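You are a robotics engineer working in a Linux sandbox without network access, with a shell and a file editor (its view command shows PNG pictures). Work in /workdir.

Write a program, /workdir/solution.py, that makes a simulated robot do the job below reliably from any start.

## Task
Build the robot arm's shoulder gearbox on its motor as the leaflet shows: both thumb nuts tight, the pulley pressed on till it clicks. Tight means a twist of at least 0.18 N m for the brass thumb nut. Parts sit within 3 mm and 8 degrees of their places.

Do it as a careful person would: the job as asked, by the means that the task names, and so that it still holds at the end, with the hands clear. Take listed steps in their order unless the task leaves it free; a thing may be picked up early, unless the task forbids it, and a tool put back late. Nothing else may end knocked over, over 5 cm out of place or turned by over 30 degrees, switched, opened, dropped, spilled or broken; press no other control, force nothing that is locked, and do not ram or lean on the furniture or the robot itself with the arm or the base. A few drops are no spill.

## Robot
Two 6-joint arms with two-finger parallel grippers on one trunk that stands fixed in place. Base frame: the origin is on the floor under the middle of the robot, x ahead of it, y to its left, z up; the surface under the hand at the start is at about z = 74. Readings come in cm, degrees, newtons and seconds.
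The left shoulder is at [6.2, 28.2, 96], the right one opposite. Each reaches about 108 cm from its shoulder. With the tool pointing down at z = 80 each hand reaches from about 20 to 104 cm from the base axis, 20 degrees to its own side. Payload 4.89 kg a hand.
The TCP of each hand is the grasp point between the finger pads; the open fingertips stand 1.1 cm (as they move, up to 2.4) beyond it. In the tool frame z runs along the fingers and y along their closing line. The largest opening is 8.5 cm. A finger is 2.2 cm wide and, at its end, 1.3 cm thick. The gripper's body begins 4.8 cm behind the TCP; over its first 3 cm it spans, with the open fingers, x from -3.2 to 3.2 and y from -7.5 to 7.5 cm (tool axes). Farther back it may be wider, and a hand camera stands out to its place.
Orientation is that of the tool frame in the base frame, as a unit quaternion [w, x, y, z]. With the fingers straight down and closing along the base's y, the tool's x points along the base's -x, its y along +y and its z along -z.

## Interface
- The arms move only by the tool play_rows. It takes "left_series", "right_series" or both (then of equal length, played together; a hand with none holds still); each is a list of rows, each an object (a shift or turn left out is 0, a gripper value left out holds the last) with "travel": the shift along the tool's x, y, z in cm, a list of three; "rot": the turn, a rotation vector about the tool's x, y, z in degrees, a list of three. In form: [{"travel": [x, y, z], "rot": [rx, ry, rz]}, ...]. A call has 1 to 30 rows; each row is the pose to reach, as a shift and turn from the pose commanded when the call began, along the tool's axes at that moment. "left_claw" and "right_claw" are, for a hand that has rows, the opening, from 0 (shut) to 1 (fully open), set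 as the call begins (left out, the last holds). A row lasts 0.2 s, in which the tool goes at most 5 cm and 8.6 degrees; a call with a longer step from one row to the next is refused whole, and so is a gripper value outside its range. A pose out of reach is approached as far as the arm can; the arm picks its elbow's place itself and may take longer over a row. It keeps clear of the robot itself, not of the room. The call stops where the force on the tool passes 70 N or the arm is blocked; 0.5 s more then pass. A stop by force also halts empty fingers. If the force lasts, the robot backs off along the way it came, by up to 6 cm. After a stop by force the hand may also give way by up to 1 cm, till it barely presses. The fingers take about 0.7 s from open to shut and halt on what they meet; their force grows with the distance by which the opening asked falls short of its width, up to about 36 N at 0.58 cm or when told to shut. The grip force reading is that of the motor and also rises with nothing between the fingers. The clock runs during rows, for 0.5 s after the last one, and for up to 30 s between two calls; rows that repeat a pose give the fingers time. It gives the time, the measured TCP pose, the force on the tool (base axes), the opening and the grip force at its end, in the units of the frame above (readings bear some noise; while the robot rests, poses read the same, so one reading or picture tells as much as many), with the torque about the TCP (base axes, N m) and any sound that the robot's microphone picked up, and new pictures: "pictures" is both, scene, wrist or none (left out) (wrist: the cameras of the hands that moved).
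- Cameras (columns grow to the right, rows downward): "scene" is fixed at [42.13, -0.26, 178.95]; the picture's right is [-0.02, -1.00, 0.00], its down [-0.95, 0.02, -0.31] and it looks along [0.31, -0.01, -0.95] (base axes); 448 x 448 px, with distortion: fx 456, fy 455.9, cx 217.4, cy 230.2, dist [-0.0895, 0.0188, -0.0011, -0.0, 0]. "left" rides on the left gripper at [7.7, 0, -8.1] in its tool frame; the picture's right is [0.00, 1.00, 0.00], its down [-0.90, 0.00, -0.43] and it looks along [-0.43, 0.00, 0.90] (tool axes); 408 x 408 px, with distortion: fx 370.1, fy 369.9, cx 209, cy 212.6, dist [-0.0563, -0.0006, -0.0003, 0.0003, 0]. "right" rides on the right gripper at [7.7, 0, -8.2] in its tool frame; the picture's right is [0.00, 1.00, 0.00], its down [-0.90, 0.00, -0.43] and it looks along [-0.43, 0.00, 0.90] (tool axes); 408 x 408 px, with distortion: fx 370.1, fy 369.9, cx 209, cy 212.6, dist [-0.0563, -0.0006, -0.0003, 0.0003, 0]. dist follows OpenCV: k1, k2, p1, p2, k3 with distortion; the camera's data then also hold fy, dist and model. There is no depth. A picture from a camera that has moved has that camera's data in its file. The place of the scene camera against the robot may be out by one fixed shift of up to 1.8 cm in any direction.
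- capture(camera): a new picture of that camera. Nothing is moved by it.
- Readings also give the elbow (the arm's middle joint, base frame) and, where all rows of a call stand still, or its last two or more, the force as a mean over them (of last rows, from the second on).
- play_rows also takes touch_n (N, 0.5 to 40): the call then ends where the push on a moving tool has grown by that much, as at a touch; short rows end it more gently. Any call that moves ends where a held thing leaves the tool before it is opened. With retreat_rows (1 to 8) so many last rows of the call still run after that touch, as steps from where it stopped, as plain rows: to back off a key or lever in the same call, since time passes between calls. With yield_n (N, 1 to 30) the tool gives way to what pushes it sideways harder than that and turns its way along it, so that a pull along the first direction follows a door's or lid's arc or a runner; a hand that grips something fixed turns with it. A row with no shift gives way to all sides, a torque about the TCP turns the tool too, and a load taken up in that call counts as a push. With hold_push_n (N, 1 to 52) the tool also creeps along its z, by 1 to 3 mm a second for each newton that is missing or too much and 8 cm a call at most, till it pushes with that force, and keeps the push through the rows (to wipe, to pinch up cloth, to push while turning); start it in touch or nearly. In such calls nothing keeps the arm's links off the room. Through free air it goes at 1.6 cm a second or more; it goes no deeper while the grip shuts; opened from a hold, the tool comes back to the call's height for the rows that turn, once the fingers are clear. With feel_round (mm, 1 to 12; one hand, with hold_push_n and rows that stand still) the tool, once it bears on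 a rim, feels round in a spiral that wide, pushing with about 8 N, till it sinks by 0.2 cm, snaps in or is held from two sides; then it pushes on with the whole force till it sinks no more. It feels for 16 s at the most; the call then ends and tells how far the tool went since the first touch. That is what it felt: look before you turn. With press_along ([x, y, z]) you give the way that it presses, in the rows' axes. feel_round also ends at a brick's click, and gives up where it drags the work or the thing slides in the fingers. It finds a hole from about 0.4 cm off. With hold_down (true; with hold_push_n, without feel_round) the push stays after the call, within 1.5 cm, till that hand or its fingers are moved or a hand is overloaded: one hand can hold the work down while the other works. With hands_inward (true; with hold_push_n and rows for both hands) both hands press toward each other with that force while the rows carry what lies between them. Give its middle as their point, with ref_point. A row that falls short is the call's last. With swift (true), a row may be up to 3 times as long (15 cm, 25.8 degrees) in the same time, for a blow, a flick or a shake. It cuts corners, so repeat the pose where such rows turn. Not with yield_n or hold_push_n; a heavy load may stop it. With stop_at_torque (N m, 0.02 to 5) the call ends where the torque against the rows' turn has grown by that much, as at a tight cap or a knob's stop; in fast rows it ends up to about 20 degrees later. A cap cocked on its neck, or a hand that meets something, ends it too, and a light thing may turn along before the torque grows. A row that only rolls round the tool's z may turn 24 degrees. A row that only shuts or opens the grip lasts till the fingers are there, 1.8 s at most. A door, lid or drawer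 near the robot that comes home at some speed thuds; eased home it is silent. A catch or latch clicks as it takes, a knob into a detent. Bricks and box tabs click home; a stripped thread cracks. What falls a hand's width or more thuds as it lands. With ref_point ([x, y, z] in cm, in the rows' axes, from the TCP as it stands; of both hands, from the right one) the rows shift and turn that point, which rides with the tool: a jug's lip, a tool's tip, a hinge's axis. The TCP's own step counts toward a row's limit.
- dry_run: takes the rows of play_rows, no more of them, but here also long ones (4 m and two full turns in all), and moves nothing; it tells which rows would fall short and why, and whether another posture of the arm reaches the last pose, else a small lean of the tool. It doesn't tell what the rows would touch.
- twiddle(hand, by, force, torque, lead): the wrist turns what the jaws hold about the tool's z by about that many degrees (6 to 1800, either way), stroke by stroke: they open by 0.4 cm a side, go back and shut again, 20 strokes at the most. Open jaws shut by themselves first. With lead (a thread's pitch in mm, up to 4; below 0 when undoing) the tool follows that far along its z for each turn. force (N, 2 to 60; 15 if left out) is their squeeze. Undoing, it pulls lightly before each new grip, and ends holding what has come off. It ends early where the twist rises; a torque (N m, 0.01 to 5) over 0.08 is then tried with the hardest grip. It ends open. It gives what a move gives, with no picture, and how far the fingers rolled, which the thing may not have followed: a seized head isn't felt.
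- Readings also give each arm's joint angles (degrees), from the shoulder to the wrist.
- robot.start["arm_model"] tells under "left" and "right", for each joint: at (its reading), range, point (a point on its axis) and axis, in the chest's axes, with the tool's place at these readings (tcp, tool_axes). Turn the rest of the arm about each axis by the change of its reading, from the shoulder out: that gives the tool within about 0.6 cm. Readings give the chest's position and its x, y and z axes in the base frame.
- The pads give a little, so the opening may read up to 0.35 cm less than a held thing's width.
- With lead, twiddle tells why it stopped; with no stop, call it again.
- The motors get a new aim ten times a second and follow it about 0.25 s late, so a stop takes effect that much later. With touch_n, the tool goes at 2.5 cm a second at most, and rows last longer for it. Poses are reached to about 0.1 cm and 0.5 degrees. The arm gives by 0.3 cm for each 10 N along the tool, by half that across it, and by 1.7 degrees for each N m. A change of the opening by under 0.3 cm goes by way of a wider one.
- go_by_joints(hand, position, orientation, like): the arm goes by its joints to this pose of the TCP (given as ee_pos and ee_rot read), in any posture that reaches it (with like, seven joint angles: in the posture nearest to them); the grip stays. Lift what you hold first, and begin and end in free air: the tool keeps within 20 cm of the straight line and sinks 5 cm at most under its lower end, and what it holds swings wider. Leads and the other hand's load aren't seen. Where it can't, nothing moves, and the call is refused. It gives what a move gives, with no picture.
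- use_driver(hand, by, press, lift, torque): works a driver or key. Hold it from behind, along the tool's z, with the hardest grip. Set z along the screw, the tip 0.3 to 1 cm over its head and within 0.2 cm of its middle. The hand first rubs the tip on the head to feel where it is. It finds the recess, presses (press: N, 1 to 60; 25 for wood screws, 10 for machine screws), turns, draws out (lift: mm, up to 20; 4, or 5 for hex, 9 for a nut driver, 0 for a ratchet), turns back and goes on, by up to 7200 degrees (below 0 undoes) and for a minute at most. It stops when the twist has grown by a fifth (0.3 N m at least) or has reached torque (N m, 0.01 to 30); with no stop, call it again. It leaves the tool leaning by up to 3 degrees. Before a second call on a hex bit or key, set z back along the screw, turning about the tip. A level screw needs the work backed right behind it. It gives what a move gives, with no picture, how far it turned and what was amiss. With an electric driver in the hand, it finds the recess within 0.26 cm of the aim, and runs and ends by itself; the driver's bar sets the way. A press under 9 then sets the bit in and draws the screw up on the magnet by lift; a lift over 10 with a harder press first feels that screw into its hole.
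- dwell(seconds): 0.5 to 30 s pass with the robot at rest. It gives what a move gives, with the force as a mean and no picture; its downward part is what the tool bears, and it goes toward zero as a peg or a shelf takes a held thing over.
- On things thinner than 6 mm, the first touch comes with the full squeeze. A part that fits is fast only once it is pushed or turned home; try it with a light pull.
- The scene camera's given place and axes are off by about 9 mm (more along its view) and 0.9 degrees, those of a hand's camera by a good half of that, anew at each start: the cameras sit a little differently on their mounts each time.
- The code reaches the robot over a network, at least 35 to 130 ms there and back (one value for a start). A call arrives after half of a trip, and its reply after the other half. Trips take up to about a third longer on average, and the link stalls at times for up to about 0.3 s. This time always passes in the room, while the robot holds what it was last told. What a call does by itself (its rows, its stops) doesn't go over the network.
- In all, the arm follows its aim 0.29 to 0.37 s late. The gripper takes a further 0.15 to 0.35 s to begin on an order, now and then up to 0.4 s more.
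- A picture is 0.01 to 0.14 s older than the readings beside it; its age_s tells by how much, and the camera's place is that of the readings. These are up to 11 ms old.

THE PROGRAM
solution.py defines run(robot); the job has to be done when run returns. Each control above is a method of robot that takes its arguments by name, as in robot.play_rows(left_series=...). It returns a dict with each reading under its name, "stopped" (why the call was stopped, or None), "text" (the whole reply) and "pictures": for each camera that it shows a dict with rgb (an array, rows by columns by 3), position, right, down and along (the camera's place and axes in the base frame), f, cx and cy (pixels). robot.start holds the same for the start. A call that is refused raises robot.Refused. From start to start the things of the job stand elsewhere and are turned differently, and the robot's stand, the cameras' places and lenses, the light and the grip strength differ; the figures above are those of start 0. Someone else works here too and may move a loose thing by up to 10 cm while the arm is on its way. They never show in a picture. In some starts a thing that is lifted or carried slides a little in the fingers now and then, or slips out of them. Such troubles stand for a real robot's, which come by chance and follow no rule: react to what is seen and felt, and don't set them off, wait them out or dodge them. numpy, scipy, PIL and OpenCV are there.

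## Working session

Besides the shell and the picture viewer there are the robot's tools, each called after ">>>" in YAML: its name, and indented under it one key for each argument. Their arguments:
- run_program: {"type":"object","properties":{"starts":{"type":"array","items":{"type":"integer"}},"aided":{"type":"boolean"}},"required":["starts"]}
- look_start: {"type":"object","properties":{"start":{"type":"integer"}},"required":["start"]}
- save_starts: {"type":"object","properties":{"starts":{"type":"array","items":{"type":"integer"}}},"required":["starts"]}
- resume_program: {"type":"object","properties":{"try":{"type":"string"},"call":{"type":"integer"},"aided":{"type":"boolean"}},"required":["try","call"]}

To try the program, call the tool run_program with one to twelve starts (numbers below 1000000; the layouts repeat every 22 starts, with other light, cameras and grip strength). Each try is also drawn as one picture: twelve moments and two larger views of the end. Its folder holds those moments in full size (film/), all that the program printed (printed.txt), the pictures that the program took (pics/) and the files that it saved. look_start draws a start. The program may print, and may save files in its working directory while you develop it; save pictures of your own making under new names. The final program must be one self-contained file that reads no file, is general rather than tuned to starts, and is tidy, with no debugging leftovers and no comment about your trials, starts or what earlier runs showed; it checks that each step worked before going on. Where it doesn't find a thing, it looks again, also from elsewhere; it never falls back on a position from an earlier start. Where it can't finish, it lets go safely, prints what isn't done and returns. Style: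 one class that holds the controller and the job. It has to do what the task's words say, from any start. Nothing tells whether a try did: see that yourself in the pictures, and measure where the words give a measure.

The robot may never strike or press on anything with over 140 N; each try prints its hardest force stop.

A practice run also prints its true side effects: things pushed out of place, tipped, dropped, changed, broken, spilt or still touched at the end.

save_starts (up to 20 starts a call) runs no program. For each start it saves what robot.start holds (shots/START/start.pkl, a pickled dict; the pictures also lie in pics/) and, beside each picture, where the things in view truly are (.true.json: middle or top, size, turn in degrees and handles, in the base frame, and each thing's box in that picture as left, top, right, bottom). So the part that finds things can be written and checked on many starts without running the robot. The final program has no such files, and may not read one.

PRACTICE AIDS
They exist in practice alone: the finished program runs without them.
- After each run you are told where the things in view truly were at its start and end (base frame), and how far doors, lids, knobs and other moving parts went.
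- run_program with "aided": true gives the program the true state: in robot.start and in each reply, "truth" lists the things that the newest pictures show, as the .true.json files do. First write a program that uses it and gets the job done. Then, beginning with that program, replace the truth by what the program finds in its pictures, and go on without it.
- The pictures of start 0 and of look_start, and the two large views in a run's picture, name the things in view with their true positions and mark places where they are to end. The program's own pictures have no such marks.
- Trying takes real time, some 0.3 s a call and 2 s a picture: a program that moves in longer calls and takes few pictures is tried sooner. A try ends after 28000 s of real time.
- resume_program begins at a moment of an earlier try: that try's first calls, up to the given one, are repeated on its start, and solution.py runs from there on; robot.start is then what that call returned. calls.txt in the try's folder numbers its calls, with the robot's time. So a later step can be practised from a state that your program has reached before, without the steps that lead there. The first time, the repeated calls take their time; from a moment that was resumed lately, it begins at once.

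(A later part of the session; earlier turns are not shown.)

```bash
cd /workdir/dev; cat c_class.py d_stock.py
```

```text
class Unfinished(Exception):
    """A step could not be done."""


class Mishap(Exception):
    """Something got in the way of a step, which may be tried again."""


class GearboxJob:
    """The controller of both arms and the job."""

    def __init__(self, robot):
        self.robot = robot
        self.now = robot.start
        chest = np.array(self.now["chest position"])
        self.shoulder = {h: chest + self.now["arm_model"][h]["point"][0] for h in HANDS}
        self.aim = {h: self.pose(h) for h in HANDS}
        self.doubt = {h: 1.0 for h in HANDS}
        self.mount = {h: np.zeros(6) for h in HANDS}
        self.table_z = TABLE_Z
        self.working = "left"
        self.motor = self.table = self.block = self.fixtures = self.held = None
        self.parts, self.fitted, self.phantoms = [], [], []
        self.clicked = self.slid = False
        self.cruise = TABLE_Z + 19.5

    # ------------------------------------------------------------------ arms

    def order(self, control, /, **arguments):
        """Runs one of the robot's controls and takes up its readings."""
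        try:
            self.now = control(**arguments)
        except self.robot.Refused as refusal:
            raise Mishap(f"a call was refused: {refusal}") from refusal
        self.clicked |= any(sound in self.now["text"] for sound in ("snap", "click"))

    def pose(self, hand):
        w, x, y, z = self.now[hand + "_ee_rot"]
        return np.array(self.now[hand + "_ee_pos"]), Rotation.from_quat([x, y, z, w]).as_matrix()

    def opening(self, hand):
        return self.now[hand + "_grip_width"]

    def bearing_of(self, hand, point):
        """The heading of the arm's plane when its wrist is over the point."""
        dx, dy = (point - self.shoulder[hand])[:2]
        side = np.arcsin(WRIST_SIDE / max(np.hypot(dx, dy), 20.0))
        return np.degrees(np.arctan2(dy, dx) + (side if hand == "left" else -side))

    def wrist(self, hand, position, axes):
        """At a tool pose: the middle of the wrist's first joint, its axis, and the link that leaves it."""
        centre = position - TOOL_LENGTH * axes[:, 2]
        normal = polar(1.0, self.bearing_of(hand, centre) + 90)
        link = unit(np.cross(axes[:, 2], normal))
        return centre - WRIST_STEP * link, normal, link

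    def arm_state(self, hand, position, axes):
        """The shoulder-to-wrist distance and the wrist's roll at a tool pose."""
        joint, normal, link = self.wrist(hand, position, axes)
        span = joint - self.shoulder[hand]
        stretch = np.linalg.norm(span - (span @ normal) * normal)
        return stretch, np.degrees(np.arctan2(link @ axes[:, 1], -link @ axes[:, 0]))

    def reaches(self, hand, position, axes):
        stretch, roll = self.arm_state(hand, position, axes)
        return stretch <= ARM_LENGTH and abs(roll) <= ROLL_RANGE

    def ease(self, hand, position, axes, pivot):
        """The pose, leant about the pivot just far enough for the arm to reach it."""
        hinge = polar(1.0, self.bearing_of(hand, position) - 90)
        for angle in np.arange(0.0, 50.0, 0.25):
            lean = spin(hinge * angle)
            eased = pivot + lean @ (position - pivot), lean @ axes
            if self.arm_state(hand, *eased)[0] <= ARM_LENGTH:
                break
        return eased

    def force(self, hand):
        return np.array(self.now[hand + "_force"])

    def unloaded(self, hand):
        """The pose that the tool would take if nothing pushed on it."""
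        position, axes = self.pose(hand)
        give = axes @ (self.force(hand) @ axes * COMPLIANCE)
        return position - give, spin(-1.7 * np.array(self.now[hand + "_ft_torque"])) @ axes

    def play(self, hand, poses, opening=None, **options):
        """Goes through the poses, a row each. Tells whether it got to the last without a touch."""
        for first in range(0, len(poses), 30):
            origin, frame = self.aim[hand]
            part = poses[first:first + 30]
            options[hand + "_series"] = [
                {"travel": (frame.T @ (p - origin)).tolist(), "rot": spin_of(frame.T @ r).tolist()} for p, r in part]
            if opening is not None:
                options[hand + "_claw"] = float(np.clip(opening / FULL_OPENING, 0.0, 1.0))
            self.order(self.robot.play_rows, **options)
            position, axes = self.unloaded(hand)
            goal, length = part[-1][0], np.linalg.norm(part[-1][0] - origin)
            if self.now["stopped"] and length > 0.05:
                goal = origin + (goal - origin) * ((position - origin) @ (goal - origin)) / length ** 2
            # The commanded pose drifts with the length of a call, and the tool jitters about it.
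            self.doubt[hand] += (0.04 * length) ** 2 + (np.linalg.norm(position - goal) > 0.3)
            trust = self.doubt[hand] / (self.doubt[hand] + JITTER ** 2)
            self.doubt[hand] *= 1.0 - trust
            self.aim[hand] = goal + trust * (position - goal), axes
            if self.held and self.opening(self.held.hand) < self.held.width - 0.5:
                raise Mishap(f"the {self.held.kind} slipped out of the fingers")
            if self.now["stopped"] and "touch_n" not in options:
                raise Mishap(self.now["stopped"])
            if self.now["stopped"]:
                return False
        return True

    def call(self, control, hand, /, **arguments):
        """Runs a control that finds its own way, and takes up the pose in which it ends."""
        self.order(control, **arguments)
        self.aim[hand], self.doubt[hand] = self.unloaded(hand), 1.0

    def angles(self, hand, position, axes):
        """Yaw, lean and side lean of a pose, the yaw counted the way that the wrist can roll."""
        angles = Rotation.from_matrix(axes @ TOOL_DOWN).as_euler("ZYX", degrees=True)
        heading = self.bearing_of(hand, position)
        angles[0] = heading + wrap(angles[0] - heading)
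        return angles

    def line(self, hand, position, axes, step):
        """Poses along the straight way from the aim, leant about the held part's foot where they are out of reach."""
        origin, frame = self.aim[hand]
        pivot = self.held.offset if self.held and self.held.hand == hand else np.zeros(3)
        first, last = self.angles(hand, origin, frame), self.angles(hand, position, axes)
        count = max(1, np.ceil(np.linalg.norm(position - origin) / step), np.ceil(np.linalg.norm(last - first) / 7.5))
        while True:
            poses = [(origin, frame)]
            for share in np.arange(1, count + 1) / count:
                r = Rotation.from_euler("ZYX", first + share * (last - first), degrees=True).as_matrix() @ TOOL_DOWN
                p = origin + share * (position - origin)
                poses.append(self.ease(hand, p, r, p + r @ pivot))
            if all(np.linalg.norm(q - p) < 4.8 and np.linalg.norm(spin_of(r.T @ s)) < 8.3
                   for (p, r), (q, s) in zip(poses, poses[1:])):
                return poses[1:]
            count = np.ceil(count * 1.3)

    def move(self, hand, position, axes=None, step=None, **options):
        axes = self.aim[hand][1] if axes is None else axes
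        step = step or (2.0 if self.held and self.held.hand == hand else 4.0)
        return self.play(hand, self.line(hand, np.asarray(position, float), axes, step), **options)

    def creep(self, hand, position, axes=None, touch=5.0, **options):
        """Goes to the pose in short calls, which are exact. Tells whether it got there untouched."""
        start = self.aim[hand][0]
        count = max(1, int(np.ceil(np.linalg.norm(position - start) / 0.55)))
        for left in range(count - 1, -1, -1):
            goal = position + UP * (start - position)[2] * left / count
            if not self.move(hand, goal, axes, step=0.2, touch_n=touch, **options) or self.force(hand)[2] > touch:
                return False
        return True

    def travel(self, hand, position, axes, height, **options):
        """Goes up to the height, across, and down to the pose."""
        origin, frame = self.aim[hand]
        height = max(height, position[2])
        if origin[2] < height - 0.5:
            self.move(hand, np.r_[origin[:2], height], frame)
        self.move(hand, np.r_[position[:2], height], axes, **options)
        if position[2] < height:
            self.move(hand, position, axes)

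    def park(self, hand):
        home = self.shoulder[hand] + [46.0, 14.0 if hand == "left" else -14.0, 4.0]
        if np.linalg.norm(self.aim[hand][0] - home) > 2.0:
            self.travel(hand, home, attitude(0.0), self.cruise)

    def use(self, hand):
        """Clears the way for this hand."""
        self.park("right" if hand == "left" else "left")
        self.working = hand

    # --------------------------------------------------------------- cameras

    def look(self, hand):
        """A picture from the hand's camera, with the tool's pose at that moment."""
        self.order(self.robot.play_rows, **{hand + "_series": [{}]}, pictures="wrist")
        picture = self.now["pictures"][hand]
        told = Rotation.from_matrix(np.array([picture[k] for k in ("right", "down", "along")]).T).as_matrix()
        view = Record(hand=hand, rgb=picture["rgb"].astype(np.float32), dist=picture["dist"],
                      focal=np.array([picture["f"], picture["fy"]]), centre=np.array([picture["cx"], picture["cy"]]),
                      tcp=self.pose(hand)[0], tool=told @ CAMERA_AXES.T, opening=self.opening(hand))
        self.place_camera(view, self.mount[hand])
        self.mask_fingers(view)
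        return view

    @staticmethod
    def place_camera(view, mount):
        view.position = view.tcp + view.tool @ (CAMERA_PLACE + mount[:3])
        view.axes = view.tool @ CAMERA_AXES @ spin(mount[3:])

    @staticmethod
    def mask_fingers(view):
        """Sets view.clear: 1 where the picture shows neither the fingers nor its own border."""
        view.clear = np.zeros(view.rgb.shape[:2], np.float32)
        view.clear[3:-3, 3:-3] = 1.0
        for box in hand_boxes(view.opening)[:2]:
            corners = np.array([[x, y, z] for x in box[:, 0] for y in box[:, 1] for z in box[:, 2]])
            for side in (1, -1):
                pixels = project(view, view.tcp + (corners * [1, side, 1]) @ view.tool.T)
                cv2.fillConvexPoly(view.clear, cv2.convexHull(pixels.round().astype(np.int32)), 0.0)
        view.clear = cv2.erode(view.clear, np.ones((5, 5), np.uint8))

    def facing(self, hand, target, distance, yaw, lean):
        """The tool pose in which the camera faces the target."""
        axes = attitude(yaw, lean)
        position = target - axes @ (CAMERA_PLACE + self.mount[hand][:3] + distance * CAMERA_AXES[:, 2])
        return self.ease(hand, position, axes, target)

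    # ----------------------------------------------------------------- motor

    def on_motor(self, radius=0.0, angle=0.0, z=0.0):
        return self.motor.place + polar(radius, self.motor.yaw + angle, z)

    def spot_motor(self, view, centre, half):
        """The best match for the motor's plate near the centre: score and place."""
        cell = 0.12
        grid = level_grid(centre, half + 7.0, cell)
        pixels = project(view, grid)
        seen = sample(view.clear, pixels) > 0.99
        red, green, blue = (sample(view.rgb[..., k], pixels) + 8.0 for k in range(3))
        level = np.median(view.rgb.mean(2))
        brass = ndimage.uniform_filter(seen * (np.minimum(red, 1.3 * green) > 1.5 * blue) * 1.0, 7)
        dark = seen * (red + green + blue < 3.2 * level) * (abs(np.log(red / blue)) < 0.3) * 1.0
        distance = np.linalg.norm(level_grid([0, 0, 0], 3.6, cell), axis=2)
        band = ((distance > 1.6) & (distance < 3.6)) * 1.0
        score = np.minimum(brass / 0.5, 1.0) * cv2.filter2D(dark, -1, band / band.sum()) ** 2
        score[np.abs(grid - centre).max(2) > half] = 0.0
        return score.max(), grid[np.unravel_index(score.argmax(), score.shape)]

    def match_plate(self, view, place, yaws, half):
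        """Slides and turns the ring of holes over the picture. Gives contrast, place and yaw."""
        shade = np.log(cv2.GaussianBlur(view.rgb.mean(2), (0, 0), 1.2) + 8.0)
        cell = 0.08
        grid = level_grid(place, half + 4.4, cell)
        plane = sample(shade, project(view, grid))
        distance = np.linalg.norm(level_grid([0, 0, 0], 0.96, cell), axis=2)
        inside, rim = (distance < 0.52) * 1.0, ((distance > 0.72) & (distance < 0.95)) * 1.0
        contrast = np.clip(cv2.filter2D(plane, -1, rim / rim.sum() - inside / inside.sum()), -0.25, 0.25)
        middle, count = len(grid) // 2, round(half / cell)
        best = (-np.inf, None, None)
        for yaw in yaws:
            offsets = np.round(polar(RING_RADIUS / cell, yaw + np.arange(7) * 360 / 7)[:, :2]).astype(int) + middle
            score = np.mean([contrast[i - count:i + count + 1, j - count:j + count + 1] for i, j in offsets], 0)
            score = ndimage.gaussian_filter(score, 1.5)
            if score.max() > best[0]:
                i, j = np.unravel_index(score.argmax(), score.shape)
                best = score.max(), grid[middle - count + i, middle - count + j], yaw
        return best

    def find_motor(self):
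        """Looks over the table for the motor, then from close by for the way that it is turned."""
        for x, y in ((80, 8), (80, -16), (80, 30), (92, 0), (70, 0)):
            hand = "left" if y >= 0 else "right"
            self.use(hand)
            centre = np.array([x, y, self.table_z + PLATE_HEIGHT])
            self.travel(hand, *self.facing(hand, centre, 40.0, 0.0, 0.0), self.table_z + 22.0, opening=FULL_OPENING)
            score, place = self.spot_motor(self.look(hand), centre, 20.0)
            if score < 0.4:
                continue
            hand = min(HANDS, key=lambda h: np.linalg.norm(place - self.shoulder[h]))
            self.use(hand)
            self.travel(hand, *self.facing(hand, place, 24.0, 0.0, 0.0), self.table_z + 20.0, opening=FULL_OPENING)
            view = self.look(hand)
            contrast, place, yaw = self.match_plate(view, place, np.arange(0.0, 360 / 7, 2.0), 2.5)
            if contrast < 0.1:
                continue
            yaws = yaw + np.arange(7) * 360 / 7
            red = cv2.GaussianBlur(view.rgb[..., 0], (0, 0), 2.0)
            shine = [np.min([sample(red, project(view, place + polar(r, a, np.linspace(2.4, 4.0, 6)))).mean()
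                             for r in (STUD_RADIUS, -STUD_RADIUS)]) for a in yaws]
            self.motor = Record(place=place, yaw=wrap(yaws[np.argmax(shine)]))
            return hand
        raise Unfinished("the motor was not found")

    def calibrate(self, first):
        """Looks at the motor's holes from many sides, then solves for both camera mounts and the motor."""
        views = []
        for hand in sorted(HANDS, key=lambda h: h != first):
            self.use(hand)
            heading = self.bearing_of(hand, self.motor.place)
            for distance, yaw, lean in ((26, 0, 0), (20, 0, -25), (20, 70, 0), (20, 140, 0), (22, 60, 18),
                                        (17, 0, 10), (20, -70, 0), (20, -140, 0), (22, -60, -18)):
                position, axes = self.facing(hand, self.motor.place, distance, heading + yaw, lean)
                self.travel(hand, position, axes, self.motor.place[2] + 9.0, opening=FULL_OPENING)
                view = self.look(hand)
                contrast, place, yaw = self.match_plate(view, self.motor.place, self.motor.yaw + np.arange(-3, 4), 2.2)
                if contrast > 0.1:
                    view.holes = project(view, place + polar(RING_RADIUS, yaw + np.arange(7) * 360 / 7))
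                    views.append(view)
                    self.adjust(views, 0)
            if sum(view.hand == hand for view in views) < 5:
                raise Unfinished(f"the {hand} camera could not be calibrated")
        for reach in (3.0, 2.0, 1.5):
            self.adjust(views, reach)
        self.table_z = self.motor.place[2] - PLATE_HEIGHT

    def adjust(self, views, reach):
        """One least-squares fit of mounts and motor: to the holes' middles, or with a reach to their rims."""
        def holes(values):
            return values[12:15] + polar(RING_RADIUS, values[15] + np.arange(7) * 360 / 7)

        def misfit(values):
            rims = circles(holes(values), values[16], 24)[0]
            errors = [values[:12] * 0.3, [(values[14] - TABLE_Z - PLATE_HEIGHT) * 20.0, values[16] - HOLE_RADIUS]]
            for view, (pixels, across, contrast) in zip(views, edges):
                self.place_camera(view, values[:6] if view.hand == "left" else values[6:12])
                if reach:
                    errors.append(((project(view, rims) - pixels) * across).sum(1) * (contrast > 1.0))
                else:
                    errors.append((project(view, holes(values)) - view.holes).ravel() * 0.5)
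            return np.concatenate(errors)

        values = np.r_[self.mount["left"], self.mount["right"], self.motor.place, self.motor.yaw, HOLE_RADIUS]
        model = circles(holes(values), HOLE_RADIUS, 24, outward=False)
        edges = [find_edges(view, view.rgb.mean(2), *model, reach) for view in views]
        values = least_squares(misfit, values, loss="soft_l1", f_scale=0.5, x_scale="jac", ftol=1e-5).x
        self.mount = {"left": values[:6], "right": values[6:12]}
        self.motor = Record(place=values[12:15], yaw=values[15])

    # ----------------------------------------------------------- loose parts

    def missing(self):
        """The kinds of which too few are known."""
        kinds = [family(part.kind) for part in self.parts + self.fitted]
        return {kind for kind, count in NEEDED.items() if kinds.count(kind) < count}

    def take_stock(self):
        """Lists the loose parts. While some are missing, it looks closely at doubtful ones, and from elsewhere."""
        for shift in (0.0, 5.0, -5.0):
            earlier = self.parts
            for part in self.survey(shift) + earlier:
                if family(part.kind) in self.missing() and self.is_new(part):
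                    hand = min(HANDS, key=lambda h: np.linalg.norm(part.place - self.shoulder[h]))
                    self.parts.append(part)
                    self.locate(part, hand, self.bearing_of(hand, part.place))
            if not self.missing():
                return

    def survey(self, shift):
        """Looks over the whole table. Lists the parts that it is sure of, and gives all it saw, the best first."""
        views = []
        for hand in sorted(HANDS, key=lambda h: h != self.working):
            self.use(hand)
            side = 1.0 if hand == "left" else -1.0
            for ahead, aside, lean in ((-8.0, 11.0, -10.0), (-8.0, 35.0, -10.0), (13.0, 35.0, 8.0), (13.0, 11.0, 8.0)):
                target = np.r_[self.motor.place[:2] * [1.0, 0.6] + [ahead + shift, side * aside + shift], self.table_z]
                pose = self.facing(hand, target, 36.0, 4.0 * shift, lean - shift)
                self.travel(hand, *pose, self.cruise, opening=FULL_OPENING)
                views.append(sort_colours(self.look(hand)))
        found = [part for part in self.map_table(views) if self.inside(part.place) > margin(part.kind)]
        self.parts = [part for part in found if self.is_sure(part)]
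        return sorted(found, key=lambda part: PARTS[part.kind].least - part.score)

    def map_table(self, views):
        """Finds the table's extent and the fixed things on it. Gives what look like loose parts."""
        grid = level_grid(np.r_[self.motor.place[:2] * [1.0, 0.6], self.table_z], 60.0, CELL)[220:-160]
        layers = [overlay([view], grid, ["table"]) for view in views]
        seen = np.max([weight for _, weight in layers], 0) > 0.1
        bare = np.max([masks[0] * (weight > 0.1) for masks, weight in layers], 0) > 0.5
        top = convex(largest(ndimage.binary_opening(bare, iterations=2)))
        self.table = Record(grid=grid, inside=depth_in(top))

        wood = overlay(views, grid + BLOCK_HEIGHT * UP, ["wood"])[0][0] > 0.5
        wood = largest(ndimage.binary_opening(wood & (self.table.inside > 3.0), iterations=3))
        self.block = Record(place=self.motor.place, yaw=0.0, body=[])
        if wood.sum() * CELL ** 2 > 30.0:
            centre, size, yaw = cv2.minAreaRect(grid[wood][:, :2].astype(np.float32))
            tabs = [slab(2.2, 2.3, 0.0, 0.55) + [end * (max(size) / 2 + 1.1), 0.0, 0.0] for end in (1, -1)]
            self.block = Record(place=np.r_[centre, self.table_z], yaw=yaw + 90.0 * (size[0] < size[1]),
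                                body=tabs + [slab(max(size), min(size), 0.0, BLOCK_HEIGHT)])
        found = self.find_parts(views, grid)
        self.parts = [part for part in found if family(part.kind) != "pin" or self.is_sure(part)]

        # Whatever else hides much of the table may be tall: the taller, the farther in from its rim.
        known = np.zeros(bare.shape, np.uint8)
        for thing, body in self.things():
            for piece in body:
                cells = (placed(piece, thing) - grid[0, 0])[:, 1::-1] / CELL
                cv2.fillConvexPoly(known, cv2.convexHull(cells.round().astype(np.int32)), 1)
        taken = top & ~bare
        height = np.minimum(1.5 + 2.2 * depth_in(taken | ~top), 30.0)
        unknown = ndimage.binary_opening(taken & ~ndimage.binary_dilation(known, iterations=8), iterations=3)
        labels, count = ndimage.label(unknown)
        areas = ndimage.sum(seen, labels, np.arange(1, count + 1)) * CELL ** 2
        tall = np.isin(labels, np.flatnonzero(areas > 12.0) + 1)
        marks = tall & ~ndimage.binary_erosion(tall)
        marks[::5, ::5] = tall[::5, ::5]
        self.fixtures = np.concatenate([grid[marks] + share * height[marks, None] * UP for share in (0.3, 0.65, 1.0)])
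        self.table.inside = depth_in(top & ~tall)
        return found

    def inside(self, points):
        """How far points lie inside the open part of the table."""
        cells = np.atleast_2d(points - self.table.grid[0, 0])[..., 1::-1] / CELL
        return sample(self.table.inside, cells)

    def things(self):
        """All known things, with their bodies."""
        return [(self.motor, MOTOR_BODY), (self.block, self.block.body)] + [
            (part, PARTS[part.kind].body) for part in self.parts + self.fitted]

    def find_parts(self, views, grid):
        """What look like loose parts on the grid in these views, the larger kinds first."""
        table = overlay(views, grid, ["table"])[0][0]
        claim(views, self.motor, MOTOR_BODY)
        claim(views, self.block, self.block.body[:2])
        for part in self.fitted:
            claim(views, part, PARTS[part.kind].body)
        found, inside = [], self.inside(grid)
        for kind, spec in PARTS.items():
            score, yaw = match(views, kind, grid, CELL)
            size = 2 * int((spec.radius + 1.5) / CELL) + 1
            score *= ramp(cv2.blur(table, (size, size)), 0.1, 0.3) * (inside > margin(kind))
            while score.max() > spec.least:
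                cell = np.unravel_index(score.argmax(), score.shape)
                found.append(Record(kind=kind, place=grid[cell].copy(), yaw=yaw[cell], score=score[cell]))
                if kind != "pin" or self.is_sure(found[-1]):
                    claim(views, found[-1], spec.body)
                score[np.linalg.norm(grid - grid[cell], axis=2) < 1.8 * spec.radius] = 0.0
        return found

    def is_sure(self, part):
        """Whether a match is good enough to count without a closer look."""
        return (part.kind != "lying pin" and part.score > PARTS[part.kind].least + 0.15
                and self.inside(part.place) > 2.0
                and all(np.linalg.norm(part.place - place) > 1.5 for place in self.phantoms))

    def is_new(self, part):
        return all(np.linalg.norm(part.place - known.place) > PARTS[known.kind].radius + 0.4 for known in self.parts)

    def forget(self, part):
        self.parts = [other for other in self.parts if other is not part]

    def locate(self, part, hand, yaw):
        """Looks at a part from close by and corrects its place, or forgets it. Tells whether it is there."""
        self.use(hand)
        heading = self.bearing_of(hand, part.place)
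        for back in np.arange(0.0, 20.0):
            position = np.r_[part.place[:2], self.table_z + 15.5] - polar(back, heading)
            axes = attitude(heading if back else yaw, -back)
            if self.reaches(hand, position, axes):
                break
        self.travel(hand, position, axes, self.cruise, opening=FULL_OPENING)
        view = sort_colours(self.look(hand))
        claim([view], self.block, self.block.body[:2])
        seen = sight(view, part.kind, part.place, 1.5)
        there = seen.score > PARTS[part.kind].least
        if there:
            part.place, part.yaw = seen.place, seen.yaw
        else:
            self.forget(part)
            self.phantoms.append(part.place)
        for other in self.find_parts([view], level_grid(part.place, 13.0, CELL)):
            if self.is_sure(other) and self.is_new(other):
                self.parts.append(other)
        return there
```

```bash
cd /workdir/dev; cat e_job.py
```

```text
    # -------------------------------------------------------------- planning

    def obstacles(self, but=None):
        pieces = [placed(piece, thing) for thing, body in self.things() if thing is not but for piece in body]
        return np.concatenate([self.fixtures] + pieces)

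    def room(self, hand, position, axes, boxes, points):
        """How far the hand and the wrist keep from the points and from the table."""
        joint, normal, _ = self.wrist(hand, position, axes)
        aside = normal * (WRIST_SIDE if hand == "left" else -WRIST_SIDE)
        housings = np.array([position - TOOL_LENGTH * axes[:, 2], joint, joint + aside / 2, joint + aside])
        lowest = position[2] + np.minimum(boxes[1:, 0] * axes[2], boxes[1:, 1] * axes[2]).sum(1).min()
        return min(clearance(points, position, axes, boxes), lowest - self.table_z - 0.5,
                   cdist(housings, points).min(initial=99.0) - WRIST_RADIUS,
                   housings[:, 2].min() - self.table_z - WRIST_RADIUS - 1.0)

    def best_pose(self, hand, poses, width, gap, but=None, rise=4.0):
        """Of the poses, the one in reach that leaves a hand with this opening the most room, or None."""
        points, boxes = self.obstacles(but), hand_boxes(width + gap, width)
        points = points[np.linalg.norm((points - poses[0][0])[:, :2], axis=1) < 45.0]
        choices = []
        for index, (position, axes) in enumerate(poses):
            across = max(0.0, position[1] * (-1.0 if hand == "left" else 1.0))
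            if across < 25.0 and self.reaches(hand, position, axes) and self.reaches(hand, position + rise * UP, axes):
                room = self.room(hand, position, axes, boxes, points)
                yaw, lean, _ = self.angles(hand, position, axes)
                cost = abs(yaw - self.bearing_of(hand, position)) / 600 + abs(lean) / 60 + across / 60 - min(room, 1.0)
                choices.append(Record(hand=hand, index=index, position=position, axes=axes, yaw=yaw, room=room,
                                      cost=cost + 0.1 * (hand != self.working), opening=width + gap))
        return min((choice for choice in choices if choice.room > 0.1), key=lambda choice: choice.cost, default=None)

    def plan_grip(self, part, fitters, hands=HANDS):
        """The best way for one of the hands to take a part, or None. A grip of rank 0 serves to fit the part
        or to stand it up; any other only to bring it to a better place."""
        spec = PARTS[part.kind]
        if part.kind == "lying pin":
            ways = ((HANDS, spec, STAND_LEANS), (HANDS, spec, (0.0,)), (HANDS, BY_ITS_ENDS, (0.0,)),
                    (HANDS, spec, REACH_LEANS))
        else:
            ways = ((fitters.hands, spec, (fitters.lean,)), (fitters.hands, spec, (0.0, -10.0, -20.0)),
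                    (HANDS, spec, (0.0,)), (HANDS, spec, REACH_LEANS))
        for rank, (able, hold, leans) in enumerate(ways):
            yaws = np.arange(0.0, 360.0, 10.0)
            if hold.across is not None:
                yaws = part.yaw + hold.across - 90.0 + np.arange(0.0, 360.0, hold.period)
            back = 0.7 * (leans is STAND_LEANS)
            poses = [grip_pose(hold, part.place + polar(back * np.sign(lean), yaw), yaw, lean)
                     for lean in leans for yaw in yaws]
            gap = 2.0 if hold is BY_ITS_ENDS else 1.0
            grips = [self.best_pose(hand, poses, hold.width, gap, part) for hand in hands if hand in able]
            if any(grips):
                grip = min(filter(None, grips), key=lambda grip: grip.cost)
                grip.part, grip.hold, grip.rank = part, hold, rank
                return grip
        return None

    def fitters(self, kind, seat):
        """The hands that can hold a part of the kind in its seat, and the lean that they need for it."""
        spec = PARTS[kind]
        for lean, rise in ((0.0, 7.0), (0.0, 1.0), (-10.0, 4.0), (-20.0, 4.0)):
            poses = [grip_pose(spec, seat, yaw, lean) for yaw in np.arange(0.0, 360.0, 10.0)]
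            hands = [hand for hand in HANDS if self.best_pose(hand, poses, spec.width, 1.0, rise=rise)]
            if hands:
                return Record(hands=hands, lean=lean)
        raise Unfinished(f"the seat of the {kind} is out of reach")

    def best_turn(self, place, yaws, rise):
        """Of these turns of the held part at the place, the one that leaves the hand the most room, or None."""
        poses = [self.holding(place, yaw) for yaw in yaws]
        choice = self.best_pose(self.held.hand, poses, self.held.width, 0.7, rise=rise)
        return choice and yaws[choice.index]

    def free_spot(self, fitters):
        """A place on the table, and a turn, at which the held part can be set down for the fitters."""
        kind, yaws = self.held.kind, np.arange(0.0, 360.0, 15.0)
        outline = np.concatenate([share * np.concatenate(PARTS[kind].body) for share in (1.0, 0.7, 0.35)])
        outlines = np.array([outline @ turn("z", yaw).T for yaw in yaws])
        others = cKDTree(self.obstacles()[:, :2])
        spots = self.table.grid[::10, ::10][self.table.inside[::10, ::10] > 4.0]
        room = others.query(spots[:, :2])[0] - PARTS[kind].radius
        spots = spots[np.argsort(0.03 * cdist(spots, [self.foot(), self.motor.place]).sum(1) - np.minimum(room, 5.0))]
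        for rank in (0, 1):
            for spot in spots:
                if not any(self.reaches(hand, spot + 8.0 * UP, attitude(self.bearing_of(hand, spot), -20.0 * rank))
                           for hand in fitters.hands):
                    continue
                points = spot + outlines
                free = np.minimum(others.query(points[..., :2])[0], self.inside(points) - 1.0).min(1) > 1.0
                yaw = self.best_turn(spot, yaws[free], 4.0) if free.any() else None
                grip = yaw is not None and self.plan_grip(Record(kind=kind, place=spot, yaw=yaw), fitters)
                if grip and grip.rank <= rank:
                    return spot, yaw
        raise Unfinished(f"there is no free spot for the {kind}")

    # -------------------------------------------------------------- handling

    def set_opening(self, hand, opening):
        self.play(hand, [self.aim[hand]], opening=opening)

    def pick(self, grip):
        """Takes a part that was just located. A lying pin that is taken directly counts as upright from then on."""
        hand, part = grip.hand, grip.part
        above = grip.position + (height_of(part.kind) - grip.hold.grip + 0.8) * UP
        self.travel(hand, np.r_[above[:2], self.aim[hand][0][2]], grip.axes,
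                    self.cruise if grip.axes[2, 2] > -0.99 else 0.0, opening=grip.opening)
        self.set_opening(hand, grip.opening)
        self.move(hand, above, grip.axes, step=2.5)
        if not (self.move(hand, grip.position + 0.4 * UP, grip.axes, step=0.5, touch_n=4.0)
                and self.creep(hand, grip.position, grip.axes)):
            raise Mishap(f"the fingers met something beside the {part.kind}")
        self.set_opening(hand, 0.0)
        if abs(self.opening(hand) - grip.hold.width) > 0.4:
            self.set_opening(hand, grip.opening)
            raise Mishap(f"the fingers missed the {part.kind}")
        tcp, axes = self.pose(hand)
        kind, foot, frame = part.kind, part.place, turn("z", part.yaw)
        if kind == "lying pin" and grip.rank == 0:
            downward = unit(axes[:, 2] * [1.0, 1.0, 0.0])
            kind, foot = "pin", foot + 0.6 * UP + 1.7 * downward
            frame = np.stack([UP, np.cross(UP, downward), -downward], 1)
        self.held = Record(kind=kind, hand=hand, width=self.opening(hand), frame=axes.T @ frame,
                           offset=axes.T @ (foot - tcp) * [1.0, 0.0, 1.0])
        self.forget(part)
        if grip.rank == 0 and part.kind != "lying pin":
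            self.held.as_taken = self.sight_held()
        self.move(hand, grip.position + 2.0 * UP, step=1.0)

    def holding(self, place, yaw):
        """The tool's pose in which the held part stands upright at the place, turned by the yaw."""
        axes = turn("z", yaw) @ self.held.frame.T
        return place - axes @ self.held.offset, axes

    def foot(self):
        """Where the held part's foot is."""
        position, axes = self.pose(self.held.hand)
        return position + axes @ self.held.offset

    def sight_held(self):
        """What the camera sees of the held part, with its shift along the tool's axes from where it should be."""
        view = sort_colours(self.look(self.held.hand))
        seen = sight(view, self.held.kind, self.foot(), 0.7)
        seen.shift = (seen.place - self.foot()) @ view.tool
        return seen

    def check_grip(self):
        """Looks whether the held part has slid in the fingers. Once in a step, that calls for a new grip;
        after that, the part is felt into its seat."""
        before, seen = self.held.as_taken, self.sight_held()
        plain = seen.score > 0.75 * before.score and seen.share > 0.25
        if plain and np.linalg.norm(seen.shift - before.shift) > 0.25 and not self.slid:
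            self.slid = True
            raise Mishap(f"the {self.held.kind} slid in the fingers")

    def release(self):
        """Lets the held part go and draws the fingers up past it."""
        held, self.held = self.held, None
        self.set_opening(held.hand, held.width + 0.7)
        rise = height_of(held.kind) - PARTS[held.kind].grip + 1.2
        self.move(held.hand, self.aim[held.hand][0] + rise * UP, step=0.8)

    def put_aside(self, fitters):
        """Sets the held part down on a free spot."""
        held = self.held
        spot, yaw = self.free_spot(fitters)
        self.travel(held.hand, *self.holding(spot + 4.5 * UP, yaw), self.cruise)
        if self.move(held.hand, *self.holding(spot + 0.9 * UP, yaw), step=0.5, touch_n=4.0):
            self.creep(held.hand, *self.holding(spot - 0.8 * UP, yaw), touch=3.0)
        if self.foot()[2] > spot[2] + 1.2:
            raise Mishap(f"something is in the way of the {held.kind}")
        self.parts.append(Record(kind=held.kind, place=np.r_[self.foot()[:2], self.table_z], yaw=yaw))
        self.release()

    def fetch(self, kind, fitters):
        """Takes a part of the kind upright with one of the fitters; it first brings it to them where it must."""
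        for _ in range(8):
            parts = [part for part in self.parts if family(part.kind) == kind]
            grips = [self.plan_grip(part, fitters) for part in parts]
            if not any(grips):
                self.phantoms += [part.place for part in parts]
                raise Mishap(f"no {kind} is to be had")
            grip = min(filter(None, grips), key=lambda grip: (grip.part.kind != kind, grip.rank, grip.cost))
            hand, part = grip.hand, grip.part
            if not self.locate(part, hand, grip.yaw if grip.axes[2, 2] < -0.99 else self.bearing_of(hand, part.place)):
                if kind in self.missing():
                    self.take_stock()
                continue
            grip = self.plan_grip(part, fitters, [hand])
            if grip:
                self.pick(grip)
                if grip.rank == 0 and part.kind == kind:
                    return
                self.put_aside(fitters)
        raise Mishap(f"no {kind} could be taken")

    def carry(self, place, yaw, above, period=10.0):
        """Brings the held part over its seat. Gives the turn that it then has."""
        hand = self.held.hand
        yaw = self.best_turn(place, yaw + np.arange(0.0, 360.0, period), 0.0)
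        if yaw is None:
            raise Mishap(f"the hand has no room at the seat of the {self.held.kind}")
        self.travel(hand, *self.holding(place + (above + 1.5) * UP, yaw), self.cruise)
        self.check_grip()
        self.creep(hand, *self.holding(place + above * UP, yaw))
        return yaw

    def push(self, hand, force, rows=3, **options):
        """Pushes straight down with this force."""
        self.call(self.robot.play_rows, hand, **{hand + "_series": [{}] * rows}, hold_push_n=force,
                  press_along=(-self.aim[hand][1][2]).tolist(), **options)

    def lower(self, place, yaw, slack=0.2, force=12.0):
        """Lowers the held part till its foot is within the slack of the place; on a rim it feels for the way in."""
        hand = self.held.hand
        for width in (2.0, 3.0, 4.0):
            self.creep(hand, *self.holding(place - 0.4 * UP, yaw), touch=min(force, 8.0))
            if self.foot()[2] - place[2] > slack:
                self.push(hand, force, feel_round=width)
            if self.foot()[2] - place[2] <= slack:
                return
            self.move(hand, *self.holding(np.r_[place[:2], self.foot()[2] + 0.4], yaw), step=0.3)
        raise Mishap(f"the {self.held.kind} did not go into its seat")

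    def inspect(self, kind, seat):
        """Looks at a seat from above, from up to three sides. Gives the part as seen in it, or None."""
        hand = self.working
        position, heading = np.r_[seat[:2], self.motor.place[2] + SHAFT_TOP + 6.0], self.bearing_of(hand, seat)
        for yaw in (self.angles(hand, *self.aim[hand])[0], heading + 50.0, heading - 50.0):
            self.travel(hand, position, attitude(yaw), position[2], opening=FULL_OPENING)
            seen = sight(sort_colours(self.look(hand)), kind, seat, 0.8)
            if seen.score > 0.7 * PARTS[kind].least and np.linalg.norm(seen.place - seat) < 0.25:
                return seen
        return None

    def withdraw(self):
        """After a mishap: draws the working hand straight up, and parks the other."""
        hand = self.working
        if self.held and abs(self.opening(hand) - self.held.width) > 0.5:
            self.held = None
        position = self.aim[hand][0]
        self.move(hand, position + 2.0 * UP, step=0.5)
        self.move(hand, np.r_[position[:2], max(position[2] + 2.0, self.cruise)])
        self.use(hand)

    def recover(self, kind, seat, fitters):
        """Makes ready for another try: sets down what the hand still holds, or else looks over the table again.
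        Gives the part if it has dropped into its seat and needs no fastening."""
        self.withdraw()
        if self.held:
            self.put_aside(fitters)
            return None
        seen = kind not in ("nut", "pulley") and self.inspect(kind, seat)
        if not seen:
            self.take_stock()
        return seen

    # ------------------------------------------------------------------- job

    def fit(self, kind, seat, insert):
        """One step of the leaflet: fetches a part, lets insert put it into its seat, and checks it there."""
        fitters, trouble = self.fitters(kind, self.last_hold(kind, seat)), None
        self.slid = False
        for _ in range(6):
            try:
                seen = trouble and self.recover(kind, seat, fitters)
                if not seen:
                    self.fetch(kind, fitters)
                    insert(seat)
                    self.release()
                    seen = self.inspect(kind, seat)
                if not seen:
                    raise Mishap(f"the {kind} is not seen in its seat")
                self.fitted.append(Record(kind=kind, place=seat, yaw=seen.yaw))
                return
            except Mishap as mishap:
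                print(f"Trouble: {mishap}.")
                trouble = mishap
        raise Unfinished(str(trouble))

    def last_hold(self, kind, seat):
        """The lowest place of a part at which the fingers still have room: the cover's boss stops them short."""
        return seat + 0.6 * UP * (kind == "bearing" and seat[2] > self.motor.place[2] + COVER_TOP)

    def insert_cam_bearing(self, seat):
        """The bearing goes over the motor's shaft first, and then aside onto the cam."""
        between = (seat + self.motor.place) / 2
        yaw = self.carry(between, 0.0, CAM_TIP + 0.3)
        self.creep(self.held.hand, *self.holding(between + (CAM_TIP - 0.4) * UP, yaw))
        self.lower(seat, yaw)

    def insert_disc(self, seat):
        self.lower(seat, self.carry(seat, self.motor.yaw + 30.0, CAM_TIP + 0.3, 60.0))

    def insert_pin(self, seat):
        self.lower(seat, self.carry(seat, 0.0, 2.5))

    def insert_rotor(self, seat):
        """The rotor's drive pins go into the holes of the disc."""
        self.show_rotor()
        disc = next(part for part in self.fitted if part.kind == "disc")
        self.lower(seat, self.carry(seat, disc.yaw, 2.3, 60.0))

    def show_rotor(self):
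        """Holds the rotor up to the other hand's camera, to learn how its drive pins are turned."""
        hand = self.held.hand
        other, side = ("right", 1.0) if hand == "left" else ("left", -1.0)
        place = np.array([self.shoulder[hand][0] + 64.0, 10.0 * side, self.table_z + 23.0])
        relative = self.angles(hand, *self.holding(place, 0.0))[0]
        self.travel(hand, *self.holding(place, -relative), self.cruise)
        position, axes = self.facing(other, place + 0.5 * UP, 19.0, 55.0 * side, -85.0)
        self.move(other, position - 8.0 * axes[:, 2] + 3.0 * UP, axes, opening=FULL_OPENING)
        self.move(other, position, axes)
        best = 0.0
        for extra in (0.0, 10.0, -10.0):
            self.move(hand, *self.holding(place, extra - relative))
            yaw, lead = find_drive_pins(self.look(other), self.foot())
            if lead > best:
                best, frame = lead, self.pose(hand)[1].T @ turn("z", yaw)
            if best > 1.08:
                break
        self.held.frame = frame
        self.move(other, position - 8.0 * axes[:, 2] + 3.0 * UP, axes)
        self.park(other)

    def insert_cover(self, seat):
        self.lower(seat, self.carry(seat, self.motor.yaw, SHAFT_TOP - STANDOFF_TOP + 0.4, 180.0))

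    def insert_nut(self, seat):
        """Sets the nut on its thread and turns it down till it is tight on the cover."""
        hand, left = self.held.hand, THREAD_LENGTH
        self.lower(seat + left * UP, self.carry(seat, 0.0, STUD_TOP - COVER_TOP + 0.4), 0.25, 6.0)
        for _ in range(6):
            self.call(self.robot.twiddle, hand, hand=hand, by=1440, lead=10 * THREAD_PITCH, torque=NUT_TORQUE)
            left -= self.now["fingers rolled"] / 360 * THREAD_PITCH
            if "torque asked for" in self.now["text"] and left < 0.25:
                return
            upright = attitude(self.angles(hand, *self.aim[hand])[0])
            self.creep(hand, seat + (max(left, 0.0) + self.held.offset[2]) * UP, upright)
        raise Unfinished("the nut could not be tightened")

    def insert_top_bearing(self, seat):
        """The bearing goes down the rotor's shaft till the fingers meet the cover's boss, which is all but home."""
        yaw = self.carry(self.last_hold("bearing", seat), 0.0, SHAFT_TOP - BEARING_FOOT - 0.2)
        self.lower(self.on_motor(z=BOSS_TOP - PARTS["bearing"].grip), yaw)

    def insert_pulley(self, seat):
        """Presses the pulley onto the rotor's shaft till it clicks."""
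        yaw = self.carry(seat, self.motor.yaw, SHAFT_TOP - PULLEY_FOOT + 0.4, 60.0)
        self.clicked = False
        self.lower(seat, yaw, 0.9, 8.0)
        for force in (12.0, 18.0, 24.0):
            self.push(self.held.hand, force, 6)
            if self.clicked:
                return
        raise Mishap("the pulley did not click")

    def build(self):
        """The steps of the leaflet, in their order."""
        self.calibrate(self.find_motor())
        self.take_stock()
        cam = self.on_motor(CAM_OFFSET)
        self.fit("bearing", cam, self.insert_cam_bearing)
        self.fit("disc", cam, self.insert_disc)
        disc = self.fitted[-1]
        for hole in (0, 3, 4, 1, 2, 5, 6):
            self.fit("pin", self.on_motor(RING_RADIUS, hole * 360 / 7, PIN_FOOT), self.insert_pin)
        disc.yaw = (self.inspect("disc", cam) or disc).yaw
        self.fit("rotor", self.on_motor(z=ROTOR_FOOT), self.insert_rotor)
        self.fit("cover", self.on_motor(z=STANDOFF_TOP), self.insert_cover)
        for angle in (0.0, 180.0):
            self.fit("nut", self.on_motor(STUD_RADIUS, angle, COVER_TOP), self.insert_nut)
        self.fit("bearing", self.on_motor(z=BEARING_FOOT), self.insert_top_bearing)
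        self.fit("pulley", self.on_motor(z=PULLEY_FOOT), self.insert_pulley)

    def give_up(self, trouble):
        """Tells what isn't done, and sets down what the hand still holds."""
        done = [part.kind for part in self.fitted]
        left = [f"{count - done.count(kind)} x {kind}" for kind, count in NEEDED.items() if done.count(kind) < count]
        print(f"The gearbox is not finished, because {trouble}. Not fitted: {', '.join(left)}.")
        self.withdraw()
        if self.held:
            self.put_aside(Record(hands=HANDS, lean=0.0))

    def run(self):
        """Does the job, or as much of it as it can, and takes the hands clear."""
        try:
            try:
                self.build()
                print("The gearbox is built: both nuts are tight and the pulley has clicked.")
            except (Unfinished, Mishap) as trouble:
                self.give_up(trouble)
            for hand in HANDS:
                self.park(hand)
        except (Unfinished, Mishap) as trouble:
            print(f"The hands could not be taken clear, because {trouble}.")


def run(robot):
    GearboxJob(robot).run()
```

```bash
cd /workdir/dev; cat harness.py x9.py digest.py det.py truth.py t11.py build.sh; ls ../runs | tail -30; ls ../runs/022_start21
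```

```text
import pickle, time, builtins, traceback, os, copy
class Spy:
    def __init__(s, robot, n=0):
        s.r=robot; s.start=robot.start; s.n=n; s.Refused=robot.Refused; s.verbose=False
    def __getattr__(s, name):
        f=getattr(s.r,name)
        def call(**k):
            r=f(**k); s.n+=1
            odd={a:b for a,b in k.items() if not a.endswith('_series') and a not in ('pictures','press_along')}
            h='left' if 'left_series' in k or k.get('hand')=='left' else 'right'
            t=r.get('text','')
            if s.verbose or r.get('stopped') or name!='play_rows' or 'hold_push_n' in k or any(w in t for w in ('heard','short')):
                extra=[l for l in t.split('\n') if not l.split(':')[0].strip().startswith(('time','left_','right_','chest','left joints','right joints'))]
                print('   #%d t=%.1f %s %s %s pos=%s F=%s w=%s |'%(s.n,r.get('time',0),name,h[0],odd,r.get(h+'_ee_pos'),r.get(h+'_force'),r.get(h+'_grip_width')),' '.join(extra).replace('the force on the tool changed by as much as was asked; the commanded pose now lies on the row\'s line, as far along as the tool got','TOUCH')[:500])
            return r
        return call
def setup(robot):
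    out=open('out.txt','w')
    def pr(*a):
        builtins.print(*[round(float(x),2) if isinstance(x,(float,np.floating)) else x for x in a],file=out,flush=True)
        if isinstance(a[0],str) and a[0].startswith(('The ','Trouble')): builtins.print(*a)
    globals()['print']=pr
    np.set_printoptions(precision=2,suppress=True,linewidth=200)
    j=GearboxJob(Spy(robot)); look=j.look; log=open('views.pkl','wb')
    def look2(h):
        v=look(h); c=copy.copy(v); c.n=j.robot.n; c.rgb=v.rgb.astype(np.uint8); c.clear=None
        c.state=copy.deepcopy(dict(motor=j.motor,mount=j.mount,held=j.held,foot=j.foot() if j.held else None,parts=j.parts,fitted=j.fitted,block=j.block))
        pickle.dump(c,log); log.flush(); return v
    j.look=look2
    G=globals(); s0=G['sight']; d0=G['find_drive_pins']
    def sight2(view,kind,place,reach):
        s=s0(view,kind,place,reach); print({1.5:'locate',0.7:'in hand',0.8:'inspect'}.get(reach,'sight'),j.robot.n,kind,place,s.place-place,s.yaw,s.score,s.share); return s
    def d2(*a):
        r=d0(*a); print('drive pins',j.robot.n,*r); return r
    G['sight']=sight2; G['find_drive_pins']=d2
    def wrap_(name,before=None,after=None):
        f=getattr(j,name)
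        def g(*a,**k):
            if before: before(*a,**k)
            r=f(*a,**k)
            if after: after(r,*a,**k)
            return r
        setattr(j,name,g)
    wrap_('calibrate',after=lambda r,*a: print('motor',j.motor.place,j.motor.yaw))
    wrap_('survey',after=lambda r,sh: print('survey',j.robot.n,sh,j.missing(),len(j.parts),[(p.kind,p.place[:2].round(1).tolist(),round(float(p.score),2)) for p in r if not any(p is q for q in j.parts)]))
    wrap_('take_stock',after=lambda r: print('stock',j.robot.n,j.missing(),[(p.kind,p.place[:2].round(1).tolist()) for p in j.parts]))
    wrap_('pick',before=lambda g: print('pick',j.robot.n,j.now['time'],g.part.kind,g.part.place,g.hand,g.rank,j.angles(g.hand,g.position,g.axes),g.room),after=lambda r,g: print('gripped',j.robot.n,j.held.width,j.held.offset))
    wrap_('lower',after=lambda r,p,*a: print('lowered',j.robot.n,j.held.kind,j.foot()-p,j.force(j.held.hand),j.angles(j.held.hand,*j.pose(j.held.hand))))
    wrap_('release',before=lambda: print('release',j.robot.n,j.held.kind,j.foot()))
    wrap_('fit',after=lambda r,k,*a: print('FITTED',k,len(j.fitted),j.now['time']))
    return j
def run(robot):
    j=setup(robot)
    try: experiment(j)
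    except Exception: print(traceback.format_exc())
def experiment(j):
    j.run()
    print('DONE',j.now['time'],j.robot.n)
import sys,re,glob
for f in sorted(glob.glob(sys.argv[1]+'/out.txt'),key=lambda f:int(f.split('start')[1].split('/')[0])):
    print('=====',f)
    for l in open(f):
        l=re.sub(r'\s{2,}',' ',l.rstrip()).replace('the commanded pose is now the measured one','').replace('play_rows ','')
        if len(sys.argv)<3:
            if l.startswith(('locate','gripped','in hand','inspect','release','lowered','drive','motor','pick','FITTED')): continue
            if l.startswith(' #') and (l.endswith(('TOUCH','|')) or 'fingers rolled' in l): continue
        if l.startswith('stock'): l=l[:l.index('[')]+str(l.count('(\''))+(' lying' if 'lying' in l else '')
        print(l[:330])
exec(''.join(open(f).read() for f in ('a_head.py','b_parts.py','c_class.py','d_stock.py','e_job.py')))
from truth import *; import glob,time,sys,re,builtins
from mont import mont
np.set_printoptions(precision=2,suppress=True,linewidth=200)
def prep(v):
    v.rgb=v.rgb.astype(np.float32); GearboxJob.place_camera(v,v.state['mount'][v.hand]); GearboxJob.mask_fingers(v); return sort_colours(v)
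def surveys(folder):
    """groups of 8 survey views"""
    V=views(folder); out=[]; i=0
    d=[np.linalg.norm(GearboxJob and (v.position[2]-74)/v.axes[2,2]) for v in V]
    while i+8<=len(V):
        if i>=18 and all(34<x<38.5 for x in d[i:i+8]) and len({v.hand for v in V[i:i+4]})==1: out.append(V[i:i+8]); i+=8
        else: i+=1
    return out
def job_for(folder,v):
    st=int(folder.split('start')[1].split('/')[0])
    class R: start=pickle.load(open(f'/workdir/shots/{st%22}/start.pkl','rb'))
    j=GearboxJob(R); S=v.state; j.motor=S['motor']; j.mount=S['mount']; j.fitted=S['fitted']; j.block=S['block']; j.table_z=j.motor.place[2]-PLATE_HEIGHT
    return st,j
def crop(v,p,r=45):
    x,y=project(v,p).astype(int)
    if not (0<x<408 and 0<y<408): return None
    return np.pad(v.rgb.astype(np.uint8),((r,r),(r,r),(0,0)))[y:y+2*r,x:x+2*r,::-1]
import json,glob,pickle
def truth(st):
    T={}
    for i in (st%22,st%22+22):
        for f in glob.glob(f'/workdir/shots/{i}/pics/*.true.json'):
            for t in json.load(open(f))['things']: T[(t['name'],tuple(t['centre']))]=t
    return list(T.values())
def load(path):
    import numpy as np
    D=pickle.load(open(path,'rb'))
    for v in D['V']: v.rgb=v.rgb.astype(np.float32); v.clear=v.clear.astype(np.float32)
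    return D
def views(folder):
    import numpy as np
    V=[]; f=open(folder+'/views.pkl','rb')
    while True:
        try: v=pickle.load(f)
        except EOFError: return V
        V.append(v)
exec(open('det.py').read())
ims=[]
for a in sys.argv[1:]:
    f,n=a.split(':'); V=views(f'../runs/{f}'); n=int(n)
    v=min(V,key=lambda v:abs(v.n-n)); im=np.ascontiguousarray(v.rgb[...,::-1]); cv2.putText(im,f'{f} {v.n}',(5,15),0,0.5,(0,255,255),1); ims.append(im)
mont(ims,'/tmp/m.png',min(3,len(ims)),1.2)
#!/bin/bash
cd /workdir/dev; cat a_head.py b_parts.py c_class.py d_stock.py e_job.py harness.py $1 > ../solution.py; python -m py_compile ../solution.py && echo built
009_start7
010_start0
011_start0
012_start0
013_start0
014_start0
015_start0
016_start0
017_start0
018_start0
019_start0
020_start0
020_start1
020_start14
020_start15
020_start2
020_start3
020_start7
020_start9
021_start0
022_start10
022_start12
022_start13
022_start16
022_start21
022_start25
022_start31
022_start4
022_start5
022_start8
calls.txt
film
film.png
out.txt
pics
printed.txt
solution.py
views.pkl
```

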